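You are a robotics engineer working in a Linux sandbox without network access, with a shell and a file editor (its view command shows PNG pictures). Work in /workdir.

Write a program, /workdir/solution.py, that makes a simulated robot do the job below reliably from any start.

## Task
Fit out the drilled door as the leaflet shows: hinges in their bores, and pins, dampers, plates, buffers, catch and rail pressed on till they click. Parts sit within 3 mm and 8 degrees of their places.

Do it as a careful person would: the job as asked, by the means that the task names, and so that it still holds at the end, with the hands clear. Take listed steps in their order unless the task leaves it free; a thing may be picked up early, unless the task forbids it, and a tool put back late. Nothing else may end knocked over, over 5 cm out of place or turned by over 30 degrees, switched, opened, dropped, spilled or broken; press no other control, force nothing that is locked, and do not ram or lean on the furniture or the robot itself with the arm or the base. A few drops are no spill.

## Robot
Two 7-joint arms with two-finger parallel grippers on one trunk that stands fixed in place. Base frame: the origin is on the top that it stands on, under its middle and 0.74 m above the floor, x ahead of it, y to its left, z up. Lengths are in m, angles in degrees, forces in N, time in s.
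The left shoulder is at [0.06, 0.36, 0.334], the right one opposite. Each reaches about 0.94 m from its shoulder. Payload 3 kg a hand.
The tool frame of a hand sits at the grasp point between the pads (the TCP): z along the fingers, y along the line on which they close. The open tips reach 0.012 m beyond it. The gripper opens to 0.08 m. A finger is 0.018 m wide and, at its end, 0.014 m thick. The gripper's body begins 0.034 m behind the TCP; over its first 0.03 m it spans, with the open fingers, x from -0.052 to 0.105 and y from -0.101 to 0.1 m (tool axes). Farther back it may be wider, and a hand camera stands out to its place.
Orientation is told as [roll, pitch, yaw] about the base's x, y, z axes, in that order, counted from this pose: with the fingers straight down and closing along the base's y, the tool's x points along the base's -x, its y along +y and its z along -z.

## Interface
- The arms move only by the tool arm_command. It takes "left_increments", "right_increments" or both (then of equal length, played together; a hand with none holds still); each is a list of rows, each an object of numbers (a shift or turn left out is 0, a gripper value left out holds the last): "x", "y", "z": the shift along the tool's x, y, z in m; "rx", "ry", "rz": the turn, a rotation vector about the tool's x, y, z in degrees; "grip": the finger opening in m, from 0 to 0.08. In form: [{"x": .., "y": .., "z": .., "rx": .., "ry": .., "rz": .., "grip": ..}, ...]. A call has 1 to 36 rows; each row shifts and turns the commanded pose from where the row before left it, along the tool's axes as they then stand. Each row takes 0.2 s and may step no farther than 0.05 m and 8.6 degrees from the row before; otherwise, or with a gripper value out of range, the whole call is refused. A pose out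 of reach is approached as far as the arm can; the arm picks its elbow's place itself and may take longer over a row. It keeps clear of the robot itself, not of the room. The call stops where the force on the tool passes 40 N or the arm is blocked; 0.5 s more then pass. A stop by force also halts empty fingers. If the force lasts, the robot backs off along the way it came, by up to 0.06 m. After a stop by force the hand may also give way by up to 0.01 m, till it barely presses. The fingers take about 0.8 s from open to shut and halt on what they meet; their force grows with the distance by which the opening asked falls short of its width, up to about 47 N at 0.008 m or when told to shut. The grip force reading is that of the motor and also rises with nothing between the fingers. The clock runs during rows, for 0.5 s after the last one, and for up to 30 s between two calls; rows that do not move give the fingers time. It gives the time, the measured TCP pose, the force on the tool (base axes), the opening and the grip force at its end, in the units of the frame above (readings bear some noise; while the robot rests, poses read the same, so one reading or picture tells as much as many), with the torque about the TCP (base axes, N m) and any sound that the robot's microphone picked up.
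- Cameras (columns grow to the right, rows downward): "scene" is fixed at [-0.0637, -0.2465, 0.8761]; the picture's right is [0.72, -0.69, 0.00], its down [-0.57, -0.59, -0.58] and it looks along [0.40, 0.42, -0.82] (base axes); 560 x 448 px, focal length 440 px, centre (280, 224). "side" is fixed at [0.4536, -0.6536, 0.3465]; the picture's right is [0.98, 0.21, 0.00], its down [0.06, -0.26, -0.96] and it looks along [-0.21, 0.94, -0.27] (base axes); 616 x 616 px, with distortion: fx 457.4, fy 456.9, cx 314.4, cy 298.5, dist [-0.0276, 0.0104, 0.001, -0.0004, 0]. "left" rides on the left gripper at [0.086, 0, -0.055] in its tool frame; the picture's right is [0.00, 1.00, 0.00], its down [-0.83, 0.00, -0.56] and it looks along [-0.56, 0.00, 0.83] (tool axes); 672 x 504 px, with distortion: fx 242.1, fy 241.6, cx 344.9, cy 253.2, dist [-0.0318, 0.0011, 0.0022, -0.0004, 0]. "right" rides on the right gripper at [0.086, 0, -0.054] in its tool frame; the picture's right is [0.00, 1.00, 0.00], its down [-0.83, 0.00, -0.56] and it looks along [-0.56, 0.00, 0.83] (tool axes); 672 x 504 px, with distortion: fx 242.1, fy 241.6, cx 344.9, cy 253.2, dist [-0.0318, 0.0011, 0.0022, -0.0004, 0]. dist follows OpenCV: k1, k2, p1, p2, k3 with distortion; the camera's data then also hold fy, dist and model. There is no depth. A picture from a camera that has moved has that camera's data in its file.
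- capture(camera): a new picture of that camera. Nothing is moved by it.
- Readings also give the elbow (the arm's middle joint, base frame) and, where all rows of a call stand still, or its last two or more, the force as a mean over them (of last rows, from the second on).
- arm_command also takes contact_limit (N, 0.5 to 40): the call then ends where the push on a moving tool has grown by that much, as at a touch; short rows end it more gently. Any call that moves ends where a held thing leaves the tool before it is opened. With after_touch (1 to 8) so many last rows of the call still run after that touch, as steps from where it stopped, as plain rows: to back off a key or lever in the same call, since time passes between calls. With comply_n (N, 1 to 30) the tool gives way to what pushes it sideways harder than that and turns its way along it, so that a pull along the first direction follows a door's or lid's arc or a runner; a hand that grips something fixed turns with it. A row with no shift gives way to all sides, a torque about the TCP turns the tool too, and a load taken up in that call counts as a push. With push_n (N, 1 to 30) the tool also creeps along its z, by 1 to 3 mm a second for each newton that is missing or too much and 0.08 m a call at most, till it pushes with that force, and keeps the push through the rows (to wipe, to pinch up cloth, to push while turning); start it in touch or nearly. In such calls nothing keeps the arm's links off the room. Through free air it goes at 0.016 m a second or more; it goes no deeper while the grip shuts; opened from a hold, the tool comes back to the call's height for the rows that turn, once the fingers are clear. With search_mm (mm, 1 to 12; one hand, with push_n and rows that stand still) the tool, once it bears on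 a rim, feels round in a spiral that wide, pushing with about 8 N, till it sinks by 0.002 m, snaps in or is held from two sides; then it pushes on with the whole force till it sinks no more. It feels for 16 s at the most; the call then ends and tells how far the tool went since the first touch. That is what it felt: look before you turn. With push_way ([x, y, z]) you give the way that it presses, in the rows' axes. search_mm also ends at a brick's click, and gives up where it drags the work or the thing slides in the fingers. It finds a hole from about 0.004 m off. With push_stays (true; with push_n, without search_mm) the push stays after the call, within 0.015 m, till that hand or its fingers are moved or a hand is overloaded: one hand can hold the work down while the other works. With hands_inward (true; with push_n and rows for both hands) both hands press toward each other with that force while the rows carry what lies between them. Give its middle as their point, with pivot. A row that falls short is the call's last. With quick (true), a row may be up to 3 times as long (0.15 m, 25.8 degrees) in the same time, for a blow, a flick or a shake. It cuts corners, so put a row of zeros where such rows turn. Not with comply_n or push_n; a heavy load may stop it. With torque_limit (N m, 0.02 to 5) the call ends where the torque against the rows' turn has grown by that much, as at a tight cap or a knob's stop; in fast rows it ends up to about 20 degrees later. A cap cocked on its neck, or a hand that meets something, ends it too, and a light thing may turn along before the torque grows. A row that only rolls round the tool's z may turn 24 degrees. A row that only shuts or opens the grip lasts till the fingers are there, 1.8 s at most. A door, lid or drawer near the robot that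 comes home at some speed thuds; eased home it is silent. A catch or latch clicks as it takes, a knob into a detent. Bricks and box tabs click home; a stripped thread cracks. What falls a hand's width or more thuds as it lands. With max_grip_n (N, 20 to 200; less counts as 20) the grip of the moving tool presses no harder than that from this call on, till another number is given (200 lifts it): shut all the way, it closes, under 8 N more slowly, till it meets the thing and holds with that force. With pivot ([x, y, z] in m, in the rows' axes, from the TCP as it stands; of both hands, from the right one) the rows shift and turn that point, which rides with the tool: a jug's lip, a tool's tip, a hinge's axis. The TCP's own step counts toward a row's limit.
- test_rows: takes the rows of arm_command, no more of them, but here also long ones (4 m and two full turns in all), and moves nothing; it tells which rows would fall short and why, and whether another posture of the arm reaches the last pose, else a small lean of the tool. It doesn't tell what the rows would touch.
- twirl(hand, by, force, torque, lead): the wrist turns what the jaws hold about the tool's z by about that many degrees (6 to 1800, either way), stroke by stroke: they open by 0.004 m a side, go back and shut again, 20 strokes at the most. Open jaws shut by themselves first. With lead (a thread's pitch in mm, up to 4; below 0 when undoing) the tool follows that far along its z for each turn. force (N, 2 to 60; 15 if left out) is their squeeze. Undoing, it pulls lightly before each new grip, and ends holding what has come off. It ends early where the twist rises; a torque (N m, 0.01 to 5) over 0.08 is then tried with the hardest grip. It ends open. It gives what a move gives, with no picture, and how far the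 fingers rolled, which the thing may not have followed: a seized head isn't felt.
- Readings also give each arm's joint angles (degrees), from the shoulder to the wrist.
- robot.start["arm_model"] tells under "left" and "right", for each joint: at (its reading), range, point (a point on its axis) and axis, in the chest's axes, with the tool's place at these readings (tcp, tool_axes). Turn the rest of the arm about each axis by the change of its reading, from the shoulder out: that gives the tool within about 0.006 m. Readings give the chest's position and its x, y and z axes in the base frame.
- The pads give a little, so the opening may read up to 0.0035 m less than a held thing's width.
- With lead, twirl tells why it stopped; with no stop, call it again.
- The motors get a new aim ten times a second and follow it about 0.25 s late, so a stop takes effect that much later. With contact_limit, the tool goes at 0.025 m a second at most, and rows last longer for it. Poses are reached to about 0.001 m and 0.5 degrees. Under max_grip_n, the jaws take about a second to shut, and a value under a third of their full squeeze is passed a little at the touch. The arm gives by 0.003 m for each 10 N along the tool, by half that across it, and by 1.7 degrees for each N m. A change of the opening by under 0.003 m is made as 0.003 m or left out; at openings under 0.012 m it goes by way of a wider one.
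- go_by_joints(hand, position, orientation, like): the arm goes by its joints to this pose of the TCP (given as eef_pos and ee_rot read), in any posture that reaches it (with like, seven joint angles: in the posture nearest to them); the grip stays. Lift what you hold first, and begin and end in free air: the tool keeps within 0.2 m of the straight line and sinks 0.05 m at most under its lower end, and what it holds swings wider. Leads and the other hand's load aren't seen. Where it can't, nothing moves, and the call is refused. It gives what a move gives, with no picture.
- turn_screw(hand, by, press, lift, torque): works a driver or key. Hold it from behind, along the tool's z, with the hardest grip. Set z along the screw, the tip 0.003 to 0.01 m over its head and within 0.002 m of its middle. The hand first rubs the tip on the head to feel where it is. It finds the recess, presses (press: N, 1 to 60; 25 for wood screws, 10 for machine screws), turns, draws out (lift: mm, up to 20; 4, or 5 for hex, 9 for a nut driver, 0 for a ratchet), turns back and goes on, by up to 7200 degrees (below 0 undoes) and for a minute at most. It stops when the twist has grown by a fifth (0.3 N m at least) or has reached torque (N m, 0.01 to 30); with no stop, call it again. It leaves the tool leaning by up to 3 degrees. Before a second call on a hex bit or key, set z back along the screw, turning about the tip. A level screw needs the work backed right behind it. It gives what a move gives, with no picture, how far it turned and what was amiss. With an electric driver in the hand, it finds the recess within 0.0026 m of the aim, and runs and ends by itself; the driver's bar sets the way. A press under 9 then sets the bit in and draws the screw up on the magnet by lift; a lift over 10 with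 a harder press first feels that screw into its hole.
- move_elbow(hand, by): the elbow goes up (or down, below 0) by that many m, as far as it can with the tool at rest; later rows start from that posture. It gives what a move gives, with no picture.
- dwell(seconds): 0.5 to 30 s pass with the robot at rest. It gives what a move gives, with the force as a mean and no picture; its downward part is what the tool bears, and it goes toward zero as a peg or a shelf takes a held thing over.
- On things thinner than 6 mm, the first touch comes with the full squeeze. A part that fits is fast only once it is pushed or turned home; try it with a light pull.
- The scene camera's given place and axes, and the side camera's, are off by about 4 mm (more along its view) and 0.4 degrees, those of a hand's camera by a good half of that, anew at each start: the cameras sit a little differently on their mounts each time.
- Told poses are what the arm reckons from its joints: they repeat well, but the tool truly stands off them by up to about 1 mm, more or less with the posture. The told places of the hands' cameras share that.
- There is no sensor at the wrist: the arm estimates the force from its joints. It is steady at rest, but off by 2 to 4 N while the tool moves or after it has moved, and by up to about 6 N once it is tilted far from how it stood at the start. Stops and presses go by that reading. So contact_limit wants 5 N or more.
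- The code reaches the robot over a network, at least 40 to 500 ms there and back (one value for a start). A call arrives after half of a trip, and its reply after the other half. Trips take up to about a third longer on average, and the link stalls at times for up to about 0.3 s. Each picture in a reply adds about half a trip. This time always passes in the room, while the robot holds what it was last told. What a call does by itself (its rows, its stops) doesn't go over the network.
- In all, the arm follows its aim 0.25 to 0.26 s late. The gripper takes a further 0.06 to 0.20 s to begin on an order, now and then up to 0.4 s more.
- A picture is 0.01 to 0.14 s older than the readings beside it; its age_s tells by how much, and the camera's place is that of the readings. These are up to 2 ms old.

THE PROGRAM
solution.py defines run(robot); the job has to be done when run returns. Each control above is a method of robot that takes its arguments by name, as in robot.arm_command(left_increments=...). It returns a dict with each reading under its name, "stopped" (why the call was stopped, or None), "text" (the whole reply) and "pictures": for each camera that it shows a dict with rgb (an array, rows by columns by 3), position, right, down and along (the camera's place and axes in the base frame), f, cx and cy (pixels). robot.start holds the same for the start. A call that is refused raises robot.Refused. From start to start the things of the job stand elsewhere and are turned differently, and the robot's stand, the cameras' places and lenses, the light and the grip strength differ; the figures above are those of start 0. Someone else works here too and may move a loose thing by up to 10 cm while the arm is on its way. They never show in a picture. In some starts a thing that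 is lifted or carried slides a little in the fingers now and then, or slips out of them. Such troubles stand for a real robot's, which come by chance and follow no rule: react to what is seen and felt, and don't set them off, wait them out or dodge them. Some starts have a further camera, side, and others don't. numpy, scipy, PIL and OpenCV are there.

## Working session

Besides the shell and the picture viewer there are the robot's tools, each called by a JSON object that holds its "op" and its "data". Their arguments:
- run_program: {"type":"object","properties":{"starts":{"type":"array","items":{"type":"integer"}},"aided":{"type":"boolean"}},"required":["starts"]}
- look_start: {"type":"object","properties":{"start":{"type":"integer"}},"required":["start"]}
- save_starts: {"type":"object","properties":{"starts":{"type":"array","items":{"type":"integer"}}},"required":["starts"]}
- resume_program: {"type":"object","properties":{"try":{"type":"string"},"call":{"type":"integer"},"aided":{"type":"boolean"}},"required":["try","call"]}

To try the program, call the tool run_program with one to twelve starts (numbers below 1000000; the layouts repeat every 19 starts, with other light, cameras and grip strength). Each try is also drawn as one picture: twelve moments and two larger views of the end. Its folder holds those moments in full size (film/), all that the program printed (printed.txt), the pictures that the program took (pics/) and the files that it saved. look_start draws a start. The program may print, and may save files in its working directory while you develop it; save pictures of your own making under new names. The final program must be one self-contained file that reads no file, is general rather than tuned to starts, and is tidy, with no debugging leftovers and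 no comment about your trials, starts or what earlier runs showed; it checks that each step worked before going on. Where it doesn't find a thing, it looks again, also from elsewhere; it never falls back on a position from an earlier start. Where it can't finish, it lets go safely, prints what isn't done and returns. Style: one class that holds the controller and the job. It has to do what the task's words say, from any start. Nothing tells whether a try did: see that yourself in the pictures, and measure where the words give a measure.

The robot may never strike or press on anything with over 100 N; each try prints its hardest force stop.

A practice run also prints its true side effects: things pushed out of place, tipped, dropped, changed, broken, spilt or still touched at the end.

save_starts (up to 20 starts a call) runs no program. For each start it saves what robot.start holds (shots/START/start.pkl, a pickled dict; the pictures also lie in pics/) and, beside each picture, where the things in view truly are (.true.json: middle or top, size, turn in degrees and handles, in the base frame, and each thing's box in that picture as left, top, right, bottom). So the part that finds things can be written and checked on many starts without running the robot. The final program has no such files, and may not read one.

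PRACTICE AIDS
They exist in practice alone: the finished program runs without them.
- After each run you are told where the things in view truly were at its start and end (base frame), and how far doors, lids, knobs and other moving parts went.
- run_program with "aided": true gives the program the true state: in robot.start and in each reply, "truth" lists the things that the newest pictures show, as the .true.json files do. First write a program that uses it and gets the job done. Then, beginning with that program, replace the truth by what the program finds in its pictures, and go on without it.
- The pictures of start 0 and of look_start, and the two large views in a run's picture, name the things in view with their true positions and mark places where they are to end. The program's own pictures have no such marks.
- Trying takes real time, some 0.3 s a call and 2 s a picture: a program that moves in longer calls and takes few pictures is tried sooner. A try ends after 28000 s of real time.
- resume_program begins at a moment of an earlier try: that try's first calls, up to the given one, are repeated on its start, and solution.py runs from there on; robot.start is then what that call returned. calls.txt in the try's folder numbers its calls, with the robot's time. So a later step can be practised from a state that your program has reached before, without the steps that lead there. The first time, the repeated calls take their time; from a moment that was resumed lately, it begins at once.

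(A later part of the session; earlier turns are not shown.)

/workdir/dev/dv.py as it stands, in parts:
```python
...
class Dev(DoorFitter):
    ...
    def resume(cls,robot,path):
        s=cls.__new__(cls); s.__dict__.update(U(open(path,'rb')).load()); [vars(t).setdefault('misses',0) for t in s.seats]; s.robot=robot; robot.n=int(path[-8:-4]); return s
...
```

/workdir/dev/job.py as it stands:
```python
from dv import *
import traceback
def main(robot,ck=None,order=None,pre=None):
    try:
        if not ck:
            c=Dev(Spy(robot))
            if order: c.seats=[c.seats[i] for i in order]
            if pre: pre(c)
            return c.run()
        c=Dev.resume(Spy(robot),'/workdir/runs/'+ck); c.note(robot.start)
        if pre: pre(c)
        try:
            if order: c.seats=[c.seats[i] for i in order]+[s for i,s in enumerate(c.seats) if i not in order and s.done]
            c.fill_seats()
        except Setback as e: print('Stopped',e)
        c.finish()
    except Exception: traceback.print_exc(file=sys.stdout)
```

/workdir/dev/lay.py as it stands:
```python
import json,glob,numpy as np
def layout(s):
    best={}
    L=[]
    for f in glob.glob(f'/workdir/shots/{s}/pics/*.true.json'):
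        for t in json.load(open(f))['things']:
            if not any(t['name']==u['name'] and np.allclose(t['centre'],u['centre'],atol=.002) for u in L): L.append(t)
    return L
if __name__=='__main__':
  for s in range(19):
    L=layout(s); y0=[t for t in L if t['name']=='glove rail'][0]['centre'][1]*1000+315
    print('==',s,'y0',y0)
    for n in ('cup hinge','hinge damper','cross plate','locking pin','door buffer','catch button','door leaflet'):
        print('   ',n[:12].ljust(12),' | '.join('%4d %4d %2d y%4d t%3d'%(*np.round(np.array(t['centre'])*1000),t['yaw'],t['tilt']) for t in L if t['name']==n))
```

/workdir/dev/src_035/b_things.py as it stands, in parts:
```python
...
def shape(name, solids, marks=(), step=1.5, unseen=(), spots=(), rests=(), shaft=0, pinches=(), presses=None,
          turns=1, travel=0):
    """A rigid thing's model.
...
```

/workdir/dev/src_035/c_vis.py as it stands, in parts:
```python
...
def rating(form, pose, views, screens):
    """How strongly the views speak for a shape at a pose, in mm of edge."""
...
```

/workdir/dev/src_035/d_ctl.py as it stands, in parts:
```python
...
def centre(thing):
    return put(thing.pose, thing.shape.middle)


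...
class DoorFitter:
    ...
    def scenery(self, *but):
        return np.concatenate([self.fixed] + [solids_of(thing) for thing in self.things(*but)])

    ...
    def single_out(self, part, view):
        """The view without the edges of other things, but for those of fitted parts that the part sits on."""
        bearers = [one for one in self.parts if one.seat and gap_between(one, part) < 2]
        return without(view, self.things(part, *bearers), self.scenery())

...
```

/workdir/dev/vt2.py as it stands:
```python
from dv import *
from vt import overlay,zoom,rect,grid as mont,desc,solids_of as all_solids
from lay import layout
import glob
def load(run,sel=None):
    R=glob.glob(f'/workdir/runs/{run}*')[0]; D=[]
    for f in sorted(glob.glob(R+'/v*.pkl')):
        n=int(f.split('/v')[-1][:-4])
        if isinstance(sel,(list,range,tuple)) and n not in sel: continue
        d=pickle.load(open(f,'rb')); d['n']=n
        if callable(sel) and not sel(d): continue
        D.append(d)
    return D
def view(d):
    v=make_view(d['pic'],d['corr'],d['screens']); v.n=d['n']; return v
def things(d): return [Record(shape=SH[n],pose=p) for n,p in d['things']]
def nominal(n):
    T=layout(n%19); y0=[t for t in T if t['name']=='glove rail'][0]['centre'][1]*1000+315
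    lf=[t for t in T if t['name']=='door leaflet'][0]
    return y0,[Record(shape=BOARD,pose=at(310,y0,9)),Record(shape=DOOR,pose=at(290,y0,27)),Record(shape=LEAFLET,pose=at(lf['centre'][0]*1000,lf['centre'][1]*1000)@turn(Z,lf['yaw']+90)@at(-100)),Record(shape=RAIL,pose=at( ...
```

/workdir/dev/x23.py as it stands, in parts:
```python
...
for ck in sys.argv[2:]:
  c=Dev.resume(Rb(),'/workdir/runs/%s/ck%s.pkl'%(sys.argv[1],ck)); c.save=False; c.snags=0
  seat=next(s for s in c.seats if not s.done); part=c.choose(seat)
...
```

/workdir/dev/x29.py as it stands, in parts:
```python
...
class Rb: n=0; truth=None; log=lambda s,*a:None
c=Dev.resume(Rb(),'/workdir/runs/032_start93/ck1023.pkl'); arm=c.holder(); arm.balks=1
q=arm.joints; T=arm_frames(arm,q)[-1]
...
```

View /tmp/a.png

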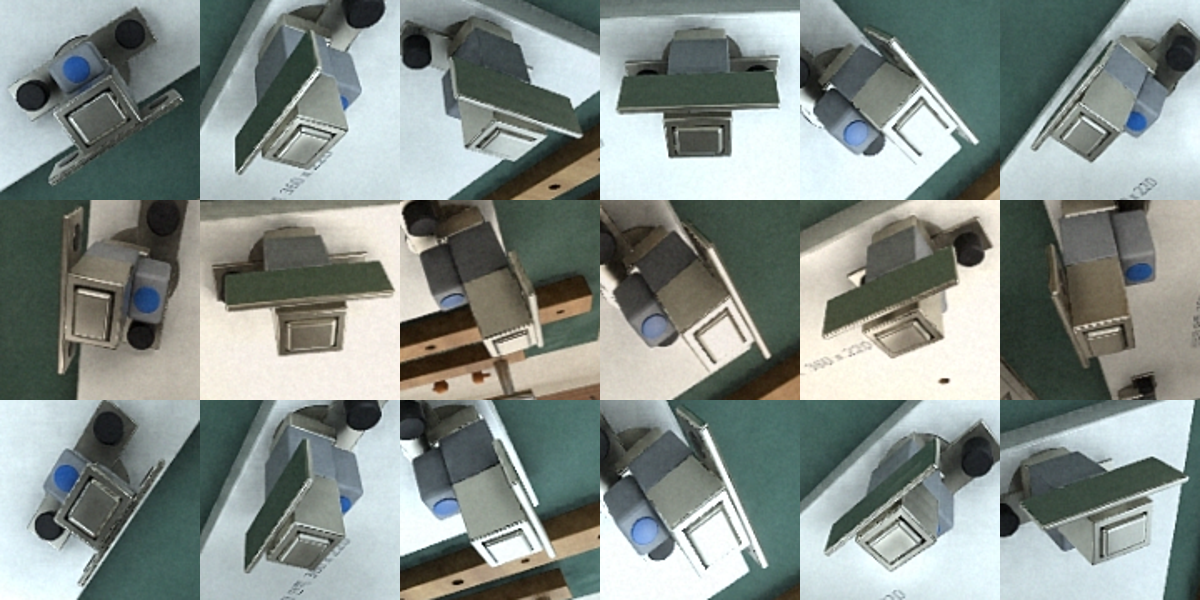

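```bash
cd /workdir/dev; ls ../runs/035_start93/ck07[5-9]* ../runs/035_start112/ck0[78][0-9]* | tail -12 | xargs -n1 basename | tr '\n' ' '; cat > x31.py <<'E'
from vt2 import *
class Rb: n=0; truth=None; log=lambda s,*a:None
for run,ck,sels in (('035_start93','0787',([156,157,158],[159,160,161])),('035_start112','0801',([145,146,147],[148,149,150])),('032_start93','0822',([150,151,152],[153,154,155]))):
    c=Dev.resume(Rb(),'/workdir/runs/%s/ck%s.pkl'%(run,ck))
    part=[p for p in c.parts if p.shape is PLATE and not p.seat and abs(centre(p)[0]-388)<10][0]
    print(run,[(p.shape.name,centre(p).round(1).tolist(),bool(p.seat)) for p in c.parts if norm((centre(p)-centre(part))[:2])<40])
    for sel in sels:
        raw=[view(d) for d in load(run,sel)]; V=[c.single_out(part,v) for v in raw]; scr=c.scenery(part)
        for vs in V,raw:
            p,m,vis=fit(PLATE,part.pose,vs,scr,(3,3,1.5,4,4,8),(2.5,2,1.5,1.2,1))
            print('  ',put(p,PLATE.middle).round(1),round(m),round(vis),[round(rating(PLATE,p,[v],scr)) for v in vs],[round(rating(HELD_PLATE,p,[v],scr)) for v in vs])
E
python3 x31.py
```

```text
ck0747.pkl ck0767.pkl ck0781.pkl ck0802.pkl ck0808.pkl ck0817.pkl ck0859.pkl ck0899.pkl ck0752.pkl ck0767.pkl ck0788.pkl ck0795.pkl Traceback (most recent call last):
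  File "/workdir/dev/x31.py", line 4, in <module>
    c=Dev.resume(Rb(),'/workdir/runs/%s/ck%s.pkl'%(run,ck))
  File "/workdir/dev/dv.py", line 36, in resume
    s=cls.__new__(cls); s.__dict__.update(U(open(path,'rb')).load()); [vars(t).setdefault('misses',0) for t in s.seats]; s.robot=robot; robot.n=int(path[-8:-4]); return s
                                            ~~~~^^^^^^^^^^^
FileNotFoundError: [Errno 2] No such file or directory: '/workdir/runs/035_start93/ck0787.pkl'
```

```bash
cd /workdir; ls dev dev/src; wc -l dev/src/*; cat dev/x31.py; cat dev/launcher.py; df -h /workdir | tail -1
```

```text
dev:
__pycache__
base.py
build.py
c2left.npy
cal0.py
closeup.py
col2.py
collect.py
crop.py
d2.py
devkit.py
dims.py
dm2.py
dv.py
e1.py
e2.py
e3.py
e4.py
e5.py
ed.py
ev.sh
ex.py
fake.py
g1.py
g2.py
g3.py
g4.py
g5.py
g6.py
gv.py
he.py
ht.py
ht2.py
ht3.py
ht4.py
ih.py
job.py
kin.py
launcher.py
lay.py
leafrect.py
lf.py
lg.sh
lint.py
log.txt
mont.py
mv.py
nudge_b.txt
nudge_d.txt
pf.py
pk.py
pr.sh
pt.py
rf.py
rf2.py
rf3.py
rf4.py
rf5.py
rf6.py
rf7.py
rt.py
rt2.py
s1.py
s2.py
sl.py
sol_019.py
src
src_014
src_017
src_020
src_023
src_024
src_026
src_029
src_030
src_031
src_032
src_035
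src_v1
st.py
st2.py
t1.py
t10.py
t11.py
t12.py
t13.py
t14.py
t15.py
t16.py
t17.py
t2.py
t3.py
t4.py
t5.py
t6.py
t7.py
t8.py
t9.py
tb.py
vis0.py
vt.py
vt2.py
x1.py
x10.py
x11.py
x12.py
x13.py
x14.py
x15.py
x16.py
x17.py
x18.py
x19.py
x2.py
x20.py
x21.py
x22.py
x23.py
x24.py
x25.py
x26.py
x27.py
x28.py
x29.py
x3.py
x30.py
x31.py
x4.py
x5.py
x6.py
x7.py

dev/src:
__pycache__
a_geo.py
b_things.py
c_vis.py
d_ctl.py
      0 dev/src/__pycache__
    227 dev/src/a_geo.py
    222 dev/src/b_things.py
    320 dev/src/c_vis.py
   1102 dev/src/d_ctl.py
   1871 total
from vt2 import *
class Rb: n=0; truth=None; log=lambda s,*a:None
for run,ck,sels in (('035_start93','0787',([156,157,158],[159,160,161])),('035_start112','0801',([145,146,147],[148,149,150])),('032_start93','0822',([150,151,152],[153,154,155]))):
    c=Dev.resume(Rb(),'/workdir/runs/%s/ck%s.pkl'%(run,ck))
    part=[p for p in c.parts if p.shape is PLATE and not p.seat and abs(centre(p)[0]-388)<10][0]
    print(run,[(p.shape.name,centre(p).round(1).tolist(),bool(p.seat)) for p in c.parts if norm((centre(p)-centre(part))[:2])<40])
    for sel in sels:
        raw=[view(d) for d in load(run,sel)]; V=[c.single_out(part,v) for v in raw]; scr=c.scenery(part)
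        for vs in V,raw:
            p,m,vis=fit(PLATE,part.pose,vs,scr,(3,3,1.5,4,4,8),(2.5,2,1.5,1.2,1))
            print('  ',put(p,PLATE.middle).round(1),round(m),round(vis),[round(rating(PLATE,p,[v],scr)) for v in vs],[round(rating(HELD_PLATE,p,[v],scr)) for v in vs])
import sys; sys.path.insert(0,'/workdir/dev')
from job import main
def run(robot): main(robot)
/dev/vda        252G   34G   48G  42% /wc: dev/src/__pycache__: Is a directory
```

```bash
cd /workdir; sed -n 1,420p dev/src/d_ctl.py
```

```text
from c_vis import *

# ---------------------------------------------------------------- the controller and the job

MOST_ROWS = 36
STAND_OFF, HOVER = 35, 14
SIDEWAYS_GIVE = 0.15
HOPS = put(turn(Z, np.array([0, 180, 60, 240, 120, 300])), [2.3 * Y])[:, 0]


def ceiling(height):
    """The space under a height, for the arms to keep out of while it is not known what stands there."""
    return box(0, 900, -1000, 1000, 0, height)


def tilt(poses):
    """How far the tools point away from straight down."""
    return np.degrees(np.arccos(np.clip(-poses[..., 2, 2], -1, 1)))


def crowding(gap, least, scale):
    """The cost of coming this close to something."""
    return np.where(gap > least, 3 * np.exp((least - np.maximum(gap, least)) / scale), np.inf)


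def centre(thing):
    return put(thing.pose, thing.shape.middle)


def solids_of(thing):
    return place(thing.pose, thing.shape.solids)


def gap_between(one, other):
    return clearance(solids_of(one), solids_of(other))


class DoorFitter:
    def __init__(self, robot):
        self.robot = robot
        self.random = np.random.default_rng(0)
        self.arms, self.fixed = [], [TABLE, *TRUNK]
        for name, model in robot.start["arm_model"].items():
            sign = np.sign(model["axis"][0][2])
            shoulder = 1000 * np.add(robot.start["chest position"], model["point"][1])
            self.arms.append(Record(name=name, signs=np.array([sign, 1] * 3 + [sign]), limits=np.array(model["range"]),
                                    shoulder=shoulder, side=np.sign(shoulder[1]), correction=np.eye(4), load=None,
                                    parked=np.array([-45, -30, 0, 141, 0, 69, 0.0]), refused=[], balks=0))
            foot = shift(shoulder * [1, 1, 0])
            self.fixed += [cylinder(66, 0, 280, foot), cylinder(98, 0, 150, foot),
                           box(-160, -40, -95, 95, 0, 120, foot)]
        self.unknown = ceiling(290)
        self.board = self.door = self.leaflet = self.door_in_overview = None
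        self.parts, self.mislaid, self.doubts = [], [], []
        self.seats = [Record(shape=form, pose=pose, part=None, done=False, steps=0, misses=0) for form, pose in SEATS]
        self.door_in_doubt = False
        self.clicks = self.snags = 0
        self.note(robot.start)

    # ------------------------------------------------------------ what is where

    def things(self, *but):
        return [thing for thing in (self.board, self.door, self.leaflet, *self.parts)
                if thing and not any(thing is one for one in but)]

    def scenery(self, *but):
        return np.concatenate([self.fixed] + [solids_of(thing) for thing in self.things(*but)])

    def supports(self):
        return np.concatenate([[TABLE], solids_of(self.board), solids_of(self.door)])

    def on_board(self, door_pose):
        return at(z=self.board.pose[2, 3] + DOOR_THICKNESS - door_pose[2, 3]) @ door_pose

    def other(self, arm):
        return self.arms[arm is self.arms[0]]

    def body(self, arm):
        upper, lower, _ = arm_solids(arm, arm.joints)
        return np.concatenate([upper, lower, place(arm.pose, hand_solids(arm.opening))])

    def add_part(self, form, pose, score):
        self.parts.append(Record(shape=form, pose=pose, rating=score, seat=None, tries=0, moves=0))
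        self.log("found", form.name, centre(self.parts[-1]), score)
        return self.parts[-1]

    def relocate(self, thing, pose):
        for part in self.parts if thing is self.door else ():
            if part.seat:
                part.pose = pose @ inv(thing.pose) @ part.pose
        thing.pose = pose

    def lose(self, part):
        """Forgets a part and marks the place for a new look."""
        self.parts = [one for one in self.parts if one is not part]
        self.mislaid.append(centre(part) * [1, 1, 0])
        self.unseat(part)

    def unseat(self, part):
        if part.seat:
            part.seat.part, part.seat.done, part.seat = None, False, None

    def note(self, reply):
        for arm in self.arms:
            roll, pitch, yaw = reply[arm.name + "_ee_rot"]
            pose = (shift(1000 * np.array(reply[arm.name + "_eef_pos"]))
                    @ turn(Z, yaw) @ turn(Y, pitch) @ turn(X, roll) @ DOWN)
            if arm.load:
                arm.load.pose = pose @ inv(arm.pose) @ arm.load.pose
            arm.pose = pose
            arm.joints = np.array(reply[arm.name + "_joint angles"])
            arm.opening = 1000 * reply[arm.name + "_finger_gap"]
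            arm.force = np.array(reply[arm.name + "_contact_force"])
        self.clicks += sum(row.count("snap") + row.count("click") for row in reply["text"].splitlines()
                           if row.startswith("heard"))
        for arm in self.arms:
            if arm.load and arm.opening < 1.5:
                part, arm.load = arm.load, None
                self.lose(part)
                raise Setback("the %s has slipped away" % part.shape.name)
        return reply

    # ------------------------------------------------------------ moving

    def command(self, arm, rows, **options):
        return self.note(self.robot.arm_command(**{arm.name + "_increments": rows}, **options))

    def glide(self, arm, goal, step=15, **options):
        """Moves the tool in a straight line; tells whether the move ran to its end."""
        change = inv(arm.pose) @ goal
        spin = turn_vector(change)
        count = min(int(max(norm(change[:3, 3]) / step, norm(spin) / 6)) + 1, MOST_ROWS)
        rows = [dict(zip(("x", "y", "z", "rx", "ry", "rz"),
                         np.r_[put(turn(spin, -i / count), change[:3, 3]) / 1000 / count, spin / count].tolist()))
                for i in range(count)]
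        return not self.command(arm, rows, **options)["stopped"]

    def shun(self, arm, joints):
        """Notes a posture that the arm will not take."""
        arm.refused = arm.refused[-5:] + [joints]

    def steer(self, arm, goal):
        """Brings the tool precisely to a pose close by, through free air."""
        for tolerance in 0.4, 0.6, 0.8:
            self.glide(arm, goal)
            if norm((arm.pose - goal)[:2, 3]) < tolerance:
                return
        if norm((arm.pose - goal)[:3, 3]) > 2:
            self.shun(arm, arm.joints)
            raise Setback("the hand does not get where it should")

    def lift(self, arm, height):
        if height > 0:
            self.glide(arm, at(z=height) @ arm.pose)

    def grip(self, arm, opening):
        self.command(arm, [{"grip": float(min(opening, 80)) / 1000}])

    def spread(self, arm):
        """Opens the fingers out of the camera's view, well above the table."""
        if arm.opening < 70 and not arm.load:
            self.lift(arm, 115 - arm.pose[2, 3])
            self.grip(arm, 80)

    def carried(self, arm):
        """The solids of the hand and its load, in the tool's frame."""
        load = [place(inv(arm.pose) @ arm.load.pose, arm.load.shape.solids)] if arm.load else []
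        return np.concatenate([hand_solids(arm.opening), *load])

    def gateway(self, arm, pose, like, rise=0):
        """Where a free, straight way up from a tool pose leaves the low space, and the joint angles there."""
        carried = self.carried(arm)
        if not rise and not 0 < -clearance(place(pose, carried), self.unknown) < 150:
            return pose, None
        slants = np.vstack([Z, unit(Z / 10 - pose[:3, 2]), (turn(Z, np.arange(0, 360, 45)) @ turn(Y, 20))[:, :3, 2],
                            unit(Z + self.random.uniform(-1, 1, (60, 3)) * [1, 1, 0])])
        spins = self.random.normal(0, 14, slants.shape) * (np.arange(len(slants)) >= 10)[:, None]
        depth = -clearance(place(pose @ turn(spins), carried), self.unknown)
        moves = slants * (np.clip(depth, rise, 160)[:, None] + 4) / np.maximum(slants[:, 2:], 0.55)
        trails = shift(np.linspace(0, moves, 9, axis=1)) @ pose @ turn(np.linspace(0, spins, 9, axis=1))
        gaps = clearance(place(trails, carried), [*self.scenery(arm.load), *self.body(self.other(arm))])
        joints, cost = best_postures(arm, trails[:, -1], like, pull=0.03)
        cost += (3 * np.exp(-gaps[:, 1:].min(1) / 4) + 3 * np.exp(-gaps[:, -1] / 8) + 5 * (1 - slants[:, 2])
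                 + norm(spins, axis=1) / 12 + spins.any(1))
        return trails[cost.argmin(), -1], joints[cost.argmin()] if np.isfinite(cost.min()) else None

    def room(self, arm, joints):
        """The clearance of the arm and its load at each of these joint angles: from things and from the unknown."""
        upper, lower, tool = arm_solids(arm, joints)
        lower, partner = np.concatenate([lower, place(tool, self.carried(arm))], 1), self.body(self.other(arm))
        known = clearance(lower, np.concatenate([self.scenery(arm.load), partner]))
        return np.array([np.minimum(known, clearance(upper, [*partner, *TRUNK]) + 8), clearance(lower, self.unknown)])

    def passable(self, arm, start, end):
        """Whether the direct way keeps well clear of things, and leaves and enters the low space steeply."""
        joints = np.linspace(start, end, int(abs(end - start).max() / 1.5) + 4)
        if any(abs(joints[3:] - refused).max(1).min() < min(8, abs(start - refused).max()) for refused in arm.refused):
            return False
        if arm.balks < 2 and slackness(joints).min() < min(slackness(start) - 2, slackness(end) - 2, 17):
            return False
        spots, room = arm_frames(arm, joints)[-1][:, :2, 3], self.room(arm, joints)
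        slope = 2 / (1 + arm.balks)
        needed = [room[:, [i]] + [norm(joints - joints[i], axis=1) / 2, slope * norm(spots - spots[i], axis=1) - 30]
                  for i in (0, -1)]
        return (room > np.minimum(np.minimum(*needed), [[20 - 4 * arm.balks], [0]]) - 1.5).all()

    def peril(self, arm, joints):
        """Roughly the odds that the load would roll off the table if it fell at each of these joint angles."""
        if not arm.load:
            return np.zeros(joints.shape[:-1])
        spots = arm_frames(arm, joints)[-1][..., :3, 3]
        inside = (TABLE_TOP - abs(spots - self.board.pose[:3, 3])[..., :2]).min(-1)
        return np.exp(-np.maximum(inside, 0) / np.maximum(0.4 * spots[..., 2], 1))

    def waypoints(self, arm, ends):
        """Free postures that could lie on a way between two others."""
        tools = arm_frames(arm, ends)[-1]
        raised = combine(shift(np.outer([25, 50, 80, 120, 200], Z)), tools)
        backed = (tools @ shift(np.outer([40, 100], -Z))[:, None]).reshape(-1, 4, 4)
        spots = self.random.uniform([250, -350, 120], [480, 350, 400], (60, 3)) + arm.shoulder * Y / 2
        aloft = shift(spots) @ turn(Z, self.random.uniform(-150, 150, 60)) @ DOWN
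        between = np.linspace(*ends, 7)[1:-1].repeat(8, 0) + self.random.normal(0, 8, (40, 7))
        arched = arm_frames(arm, between)[-1]
        arched[:, 2, 3] = np.maximum(arched[:, 2, 3], self.random.uniform(130, 330, 40))
        nodes, cost = best_postures(arm, np.concatenate([raised, backed, aloft, arched]),
                                    np.concatenate([np.tile(ends, (37, 1)), between]), pull=0.05)
        nodes = nodes[np.isfinite(cost) & (slackness(nodes) > 17)]
        bent = np.concatenate([nodes[:10], np.linspace(*ends, 9)])
        bent = bent[(bent[:, 5] < 20) & (abs(bent[:, 4]) > 60)]
        bent[:, 5] = 20
        nodes = np.concatenate([nodes, bent])
        if arm.load:
            low = self.random.permutation(np.linspace(*ends, 5000)) + self.random.normal(0, 22, (5000, 7))
            low = low[(arm_frames(arm, low)[-1][:, 2, 3] > 105) & (self.peril(arm, low) < 0.012)
                      & (strain_of(arm, low) < 8) & (slackness(low) > 17)]
            nodes = np.concatenate([nodes, low[:200]])
        if arm.balks:
            near = ends[0] + self.random.normal(0, 16, (5000, 7))
            near = near[(arm_frames(arm, near)[-1][:, 2, 3] > 105) & np.isfinite(strain_of(arm, near))]
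            aside = norm((arm_frames(arm, near)[-1] - tools[0])[:, :2, 3], axis=1)
            nodes = np.concatenate([nodes, near[np.argsort(aside)[:60]]])
        return nodes[(self.room(arm, nodes).T > [10, 0]).all(1)]

    def route(self, arm, goal):
        """Joint angles to pass through on a free way to the goal, or None. A load is kept low over the table."""
        ends = np.array([arm.joints, goal])
        peril = self.peril(arm, np.linspace(*ends, 9))
        if peril.mean() < peril[[0, -1]].mean() + 0.004 and self.passable(arm, *ends):
            return [goal]
        nodes = np.concatenate([ends, self.waypoints(arm, ends)])
        heights = arm_frames(arm, nodes)[-1][:, 2, 3]
        toll = np.minimum(10 * strain_of(arm, nodes), 200) + heights / (4 if arm.load else 20)
        toll[1] = 0
        queue, reached = [(0, 0, [0])], set()
        while queue:
            _, spent, path = heapq.heappop(queue)
            if path[-1] in reached or len(path) > 1 and not self.passable(arm, *nodes[path[-2:]]):
                continue
            if path[-1] == 1:
                return list(nodes[path[1:]])
            reached.add(path[-1])
            peril = self.peril(arm, np.linspace(nodes[path[-1]], nodes, 7)).mean(0)
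            totals = spent + norm(nodes - nodes[path[-1]], axis=1) * (1 + 60 * peril) + toll
            for i in set(range(len(nodes))) - reached if len(path) < 6 else ():
                heapq.heappush(queue, (totals[i] + norm(nodes[i] - goal), totals[i], path + [i]))

    def swing(self, arm, goal):
        """Goes straight to these joint angles in short legs; tells whether it arrived."""
        for joints in np.linspace(arm.joints, goal, int(abs(goal - arm.joints)[:6].max() / 55) + 2)[1:]:
            tool = arm_frames(arm, joints)[-1]
            angles = Rotation.from_matrix((tool @ DOWN)[:3, :3]).as_euler("xyz", degrees=True)
            try:
                reply = self.note(self.robot.go_by_joints(hand=arm.name, position=(tool[:3, 3] / 1000).tolist(),
                                                          orientation=angles.tolist(), like=joints.tolist()))
            except self.robot.Refused:
                self.shun(arm, joints)
                return False
            if reply["stopped"] or abs(arm.joints - joints).max() > 40:
                return False
        return True

    def travel(self, arm, goal):
        """Goes to these joint angles round all that is known; tells whether it arrived."""
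        way_out, joints = self.gateway(arm, arm.pose, arm.joints, rise=50 * (arm.balks == 3 and arm.pose[2, 3] < 360))
        if joints is not None:
            self.glide(arm, way_out, step=20)
        route = self.route(arm, goal)
        arrived = bool(route) and all(self.swing(arm, joints) for joints in route)
        arm.balks = 0 if arrived else arm.balks % 3 + 1
        return arrived

    def go_above(self, arm, pose, like=None):
        """Goes to where the straight way down to a pose begins; tells whether any of that way is left."""
        for _ in range(3):
            joints, cost = best_postures(arm, pose[None], *((arm.joints, 0) if like is None else (like, 0.1)))
            entry = self.gateway(arm, pose, joints[0])[1]
            if np.isfinite(cost[0]) and self.travel(arm, joints[0] if entry is None else entry):
                return entry is not None
        raise Setback("no free way for the %s arm" % arm.name)

    def go_to(self, arm, pose, like=None):
        if self.go_above(arm, pose, like) and not self.glide(arm, pose):
            self.shun(arm, arm.joints)
            raise Setback("the %s hand is stopped on its way" % arm.name)

    def go_near(self, arm, pose, like):
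        """Goes straight to a pose if that is a short, free way, and else through the open space."""
        change = inv(arm.pose) @ pose
        trail = arm.pose @ shift(np.linspace(0, change[:3, 3], 12)) @ turn(np.linspace(0, turn_vector(change), 12))
        gaps = clearance(place(trail, self.carried(arm)), self.scenery(arm.load))
        if norm(change[:3, 3]) > 110 or abs(like - arm.joints).max() > 50 or gaps.min() < min(gaps[0], gaps[-1], 6) - 1:
            self.go_to(arm, pose, like)
        else:
            self.glide(arm, pose)

    def park(self, arm):
        if abs(arm.joints - arm.parked).max() > 10:
            self.go_to(arm, arm_frames(arm, arm.parked)[-1], arm.parked)

    def make_room(self, arm):
        """Parks the other arm; if this one bars its way, this one goes first."""
        try:
            self.park(self.other(arm))
        except Setback:
            self.park(arm)
            self.park(self.other(arm))

    # ------------------------------------------------------------ looking

    def capture(self, arm):
        picture = self.robot.capture(camera=arm.name)["pictures"][arm.name]
        own = self.body(arm)
        own = own[norm(own[:, :3, 3] - put(arm.pose, CAMERA[:3, 3]), axis=1) > 50]
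        return make_view(picture, arm.correction, np.concatenate([own, self.body(self.other(arm))]))

    def observe(self, arm, points, distance, count, target=None):
        """Takes pictures that show the points from about that distance and from different sides."""
        screens = np.concatenate([self.scenery(target), self.body(self.other(arm))])
        views, draw, size = [], self.random.uniform, 300
        while len(views) < count and size < 3000:
            tools = turn(Z, draw(-180, 180, size)) @ DOWN @ turn(Y, draw(-25, 45, size)) @ turn(X, draw(-20, 20, size))
            bearing = unit(np.c_[draw(-0.5, 0.5, size), draw(-0.45, 0.1, size), np.ones(size)])
            aim = put(CAMERA, bearing * distance * draw(0.9, 1.1 + size / 3000, (size, 1)))
            tools = shift(self.random.choice(points, size)) @ tools @ shift(-aim)
            hands = place(tools, hand_solids(arm.opening))
            tools = tools[(clearance(hands, screens) >= 20) & (clearance(hands, self.unknown) > 2)]
            joints, cost = best_postures(arm, tools, arm.joints, pull=0.008)
            local = put(inv(tools @ CAMERA), points)
            worth = (abs(local[..., 0]) < 1.1 * local[..., 2]) & (abs(local[..., 1] / local[..., 2] + 0.35) < 0.55)
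            worth = worth * np.minimum(1, distance / norm(local, axis=2)) ** 2
            eyes = (tools @ CAMERA)[:, None, :3, 3] + 0 * points
            for view in views:
                alike = (unit(eyes - points) * unit(view.pose[:3, 3] - points)).sum(2)
                near = np.minimum(1, distance / norm(view.pose[:3, 3] - points, axis=1)) ** 2
                worth *= 1 - in_sight(view, points, screens) * near * (0.4 + 0.55 * np.exp(4 * (alike - 1)))
            for i in np.nonzero(np.isfinite(cost))[0]:
                worth[i] *= ~blocked(points, eyes[i], screens)
            cost -= 3 * np.log(worth.mean(1) + 1e-9)
            order = np.argsort(cost)[:40]
            order = order[cost[order] < 40]
            if any(self.travel(arm, joints[i]) for i in order[self.room(arm, joints[order])[0] > 12][:4]):
                views.append(self.capture(arm))
            else:
                size *= 3
        if not views:
            raise Setback("no place to look from")
        return views

    def close_views(self, arm, part, count):
        """Pictures of a part from near by, without the edges of other things."""
        views = self.observe(arm, centre(part) + grid(6, 6, 6).reshape(-1, 3)[::2] + 3 * Z, 150, count, part)
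        return [self.single_out(part, view) for view in views]

    def single_out(self, part, view):
        """The view without the edges of other things, but for those of fitted parts that the part sits on."""
        bearers = [one for one in self.parts if one.seat and gap_between(one, part) < 2]
        return without(view, self.things(part, *bearers), self.scenery())

    def refit(self, thing, views, slack=(3, 3, 0.3, 0.02, 0.02, 1), sigmas=(4, 3, 2, 1.5, 1, 0.8), frame=None):
        """Corrects a thing's pose by these views; tells whether they agree that it is there.

        The door is also tried from its pose in the last overview, so that close looks cannot lead it astray.
        """
        starts = [thing.pose]
        if thing is self.door:
            starts = [self.on_board(pose) for pose in (thing.pose, self.door_in_overview)]
        fits = [fit(thing.shape, start, views, self.scenery(thing), slack, sigmas, frame) for start in starts]
        pose, matched, visible = max(
            fits, key=lambda found: found[1] / (found[2] + 1) - 0.05 * (found[0] - starts[0])[2, 3] ** 2)
        self.log("refit", thing.shape.name, (pose - thing.pose)[:3, 3], turn_vector(pose @ inv(thing.pose)), matched, visible)
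        if matched < (0.45 if thing is self.door else 0.3) * (visible - 20):
            return False
        self.relocate(thing, pose)
        return True

    def find_workplace(self):
        """Finds the board, the door and the leaflet from above."""
        for arm in self.arms:
            self.lift(arm, 350 - arm.pose[2, 3])
        views = []
        for x, y in ((330, 150), (390, 0), (360, 300)):
            for arm in self.arms:
                self.make_room(arm)
                self.go_to(arm, at(x, y * arm.side, 380) @ DOWN)
                views.append(self.capture(arm))
            board = locate(BOARD, at(310, 0, 9), (72, 336), views, ())
            door = locate(DOOR, board[0] @ at(z=DOOR_THICKNESS), (48, 48), views, ())
            leaflet = locate(LEAFLET, board[0] @ at(170, 0, -9), (72, 120), views, ())
            self.log("workplace", [(pose[:3, 3], turn_vector(pose)[2].round(1), round(share, 2)) for pose, share in (board, door, leaflet)])
            if min(board[1], door[1], leaflet[1]) > 0.3:
                self.board, self.door, self.leaflet = (Record(shape=form, pose=found[0]) for form, found in (
                    (BOARD, board), (DOOR, door), (LEAFLET, leaflet)))
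                self.unknown = ceiling(88)
                self.fixed += [box(-400, 600, 650 * side, 1100 * side, -9, 150, board[0]) for side in (1, -1)]
                return
        raise Setback("the door is not to be seen")

    def calibrate(self, arm):
        """Learns how the camera sits on the hand, by turning the hand above the door."""
        self.make_room(arm)
```

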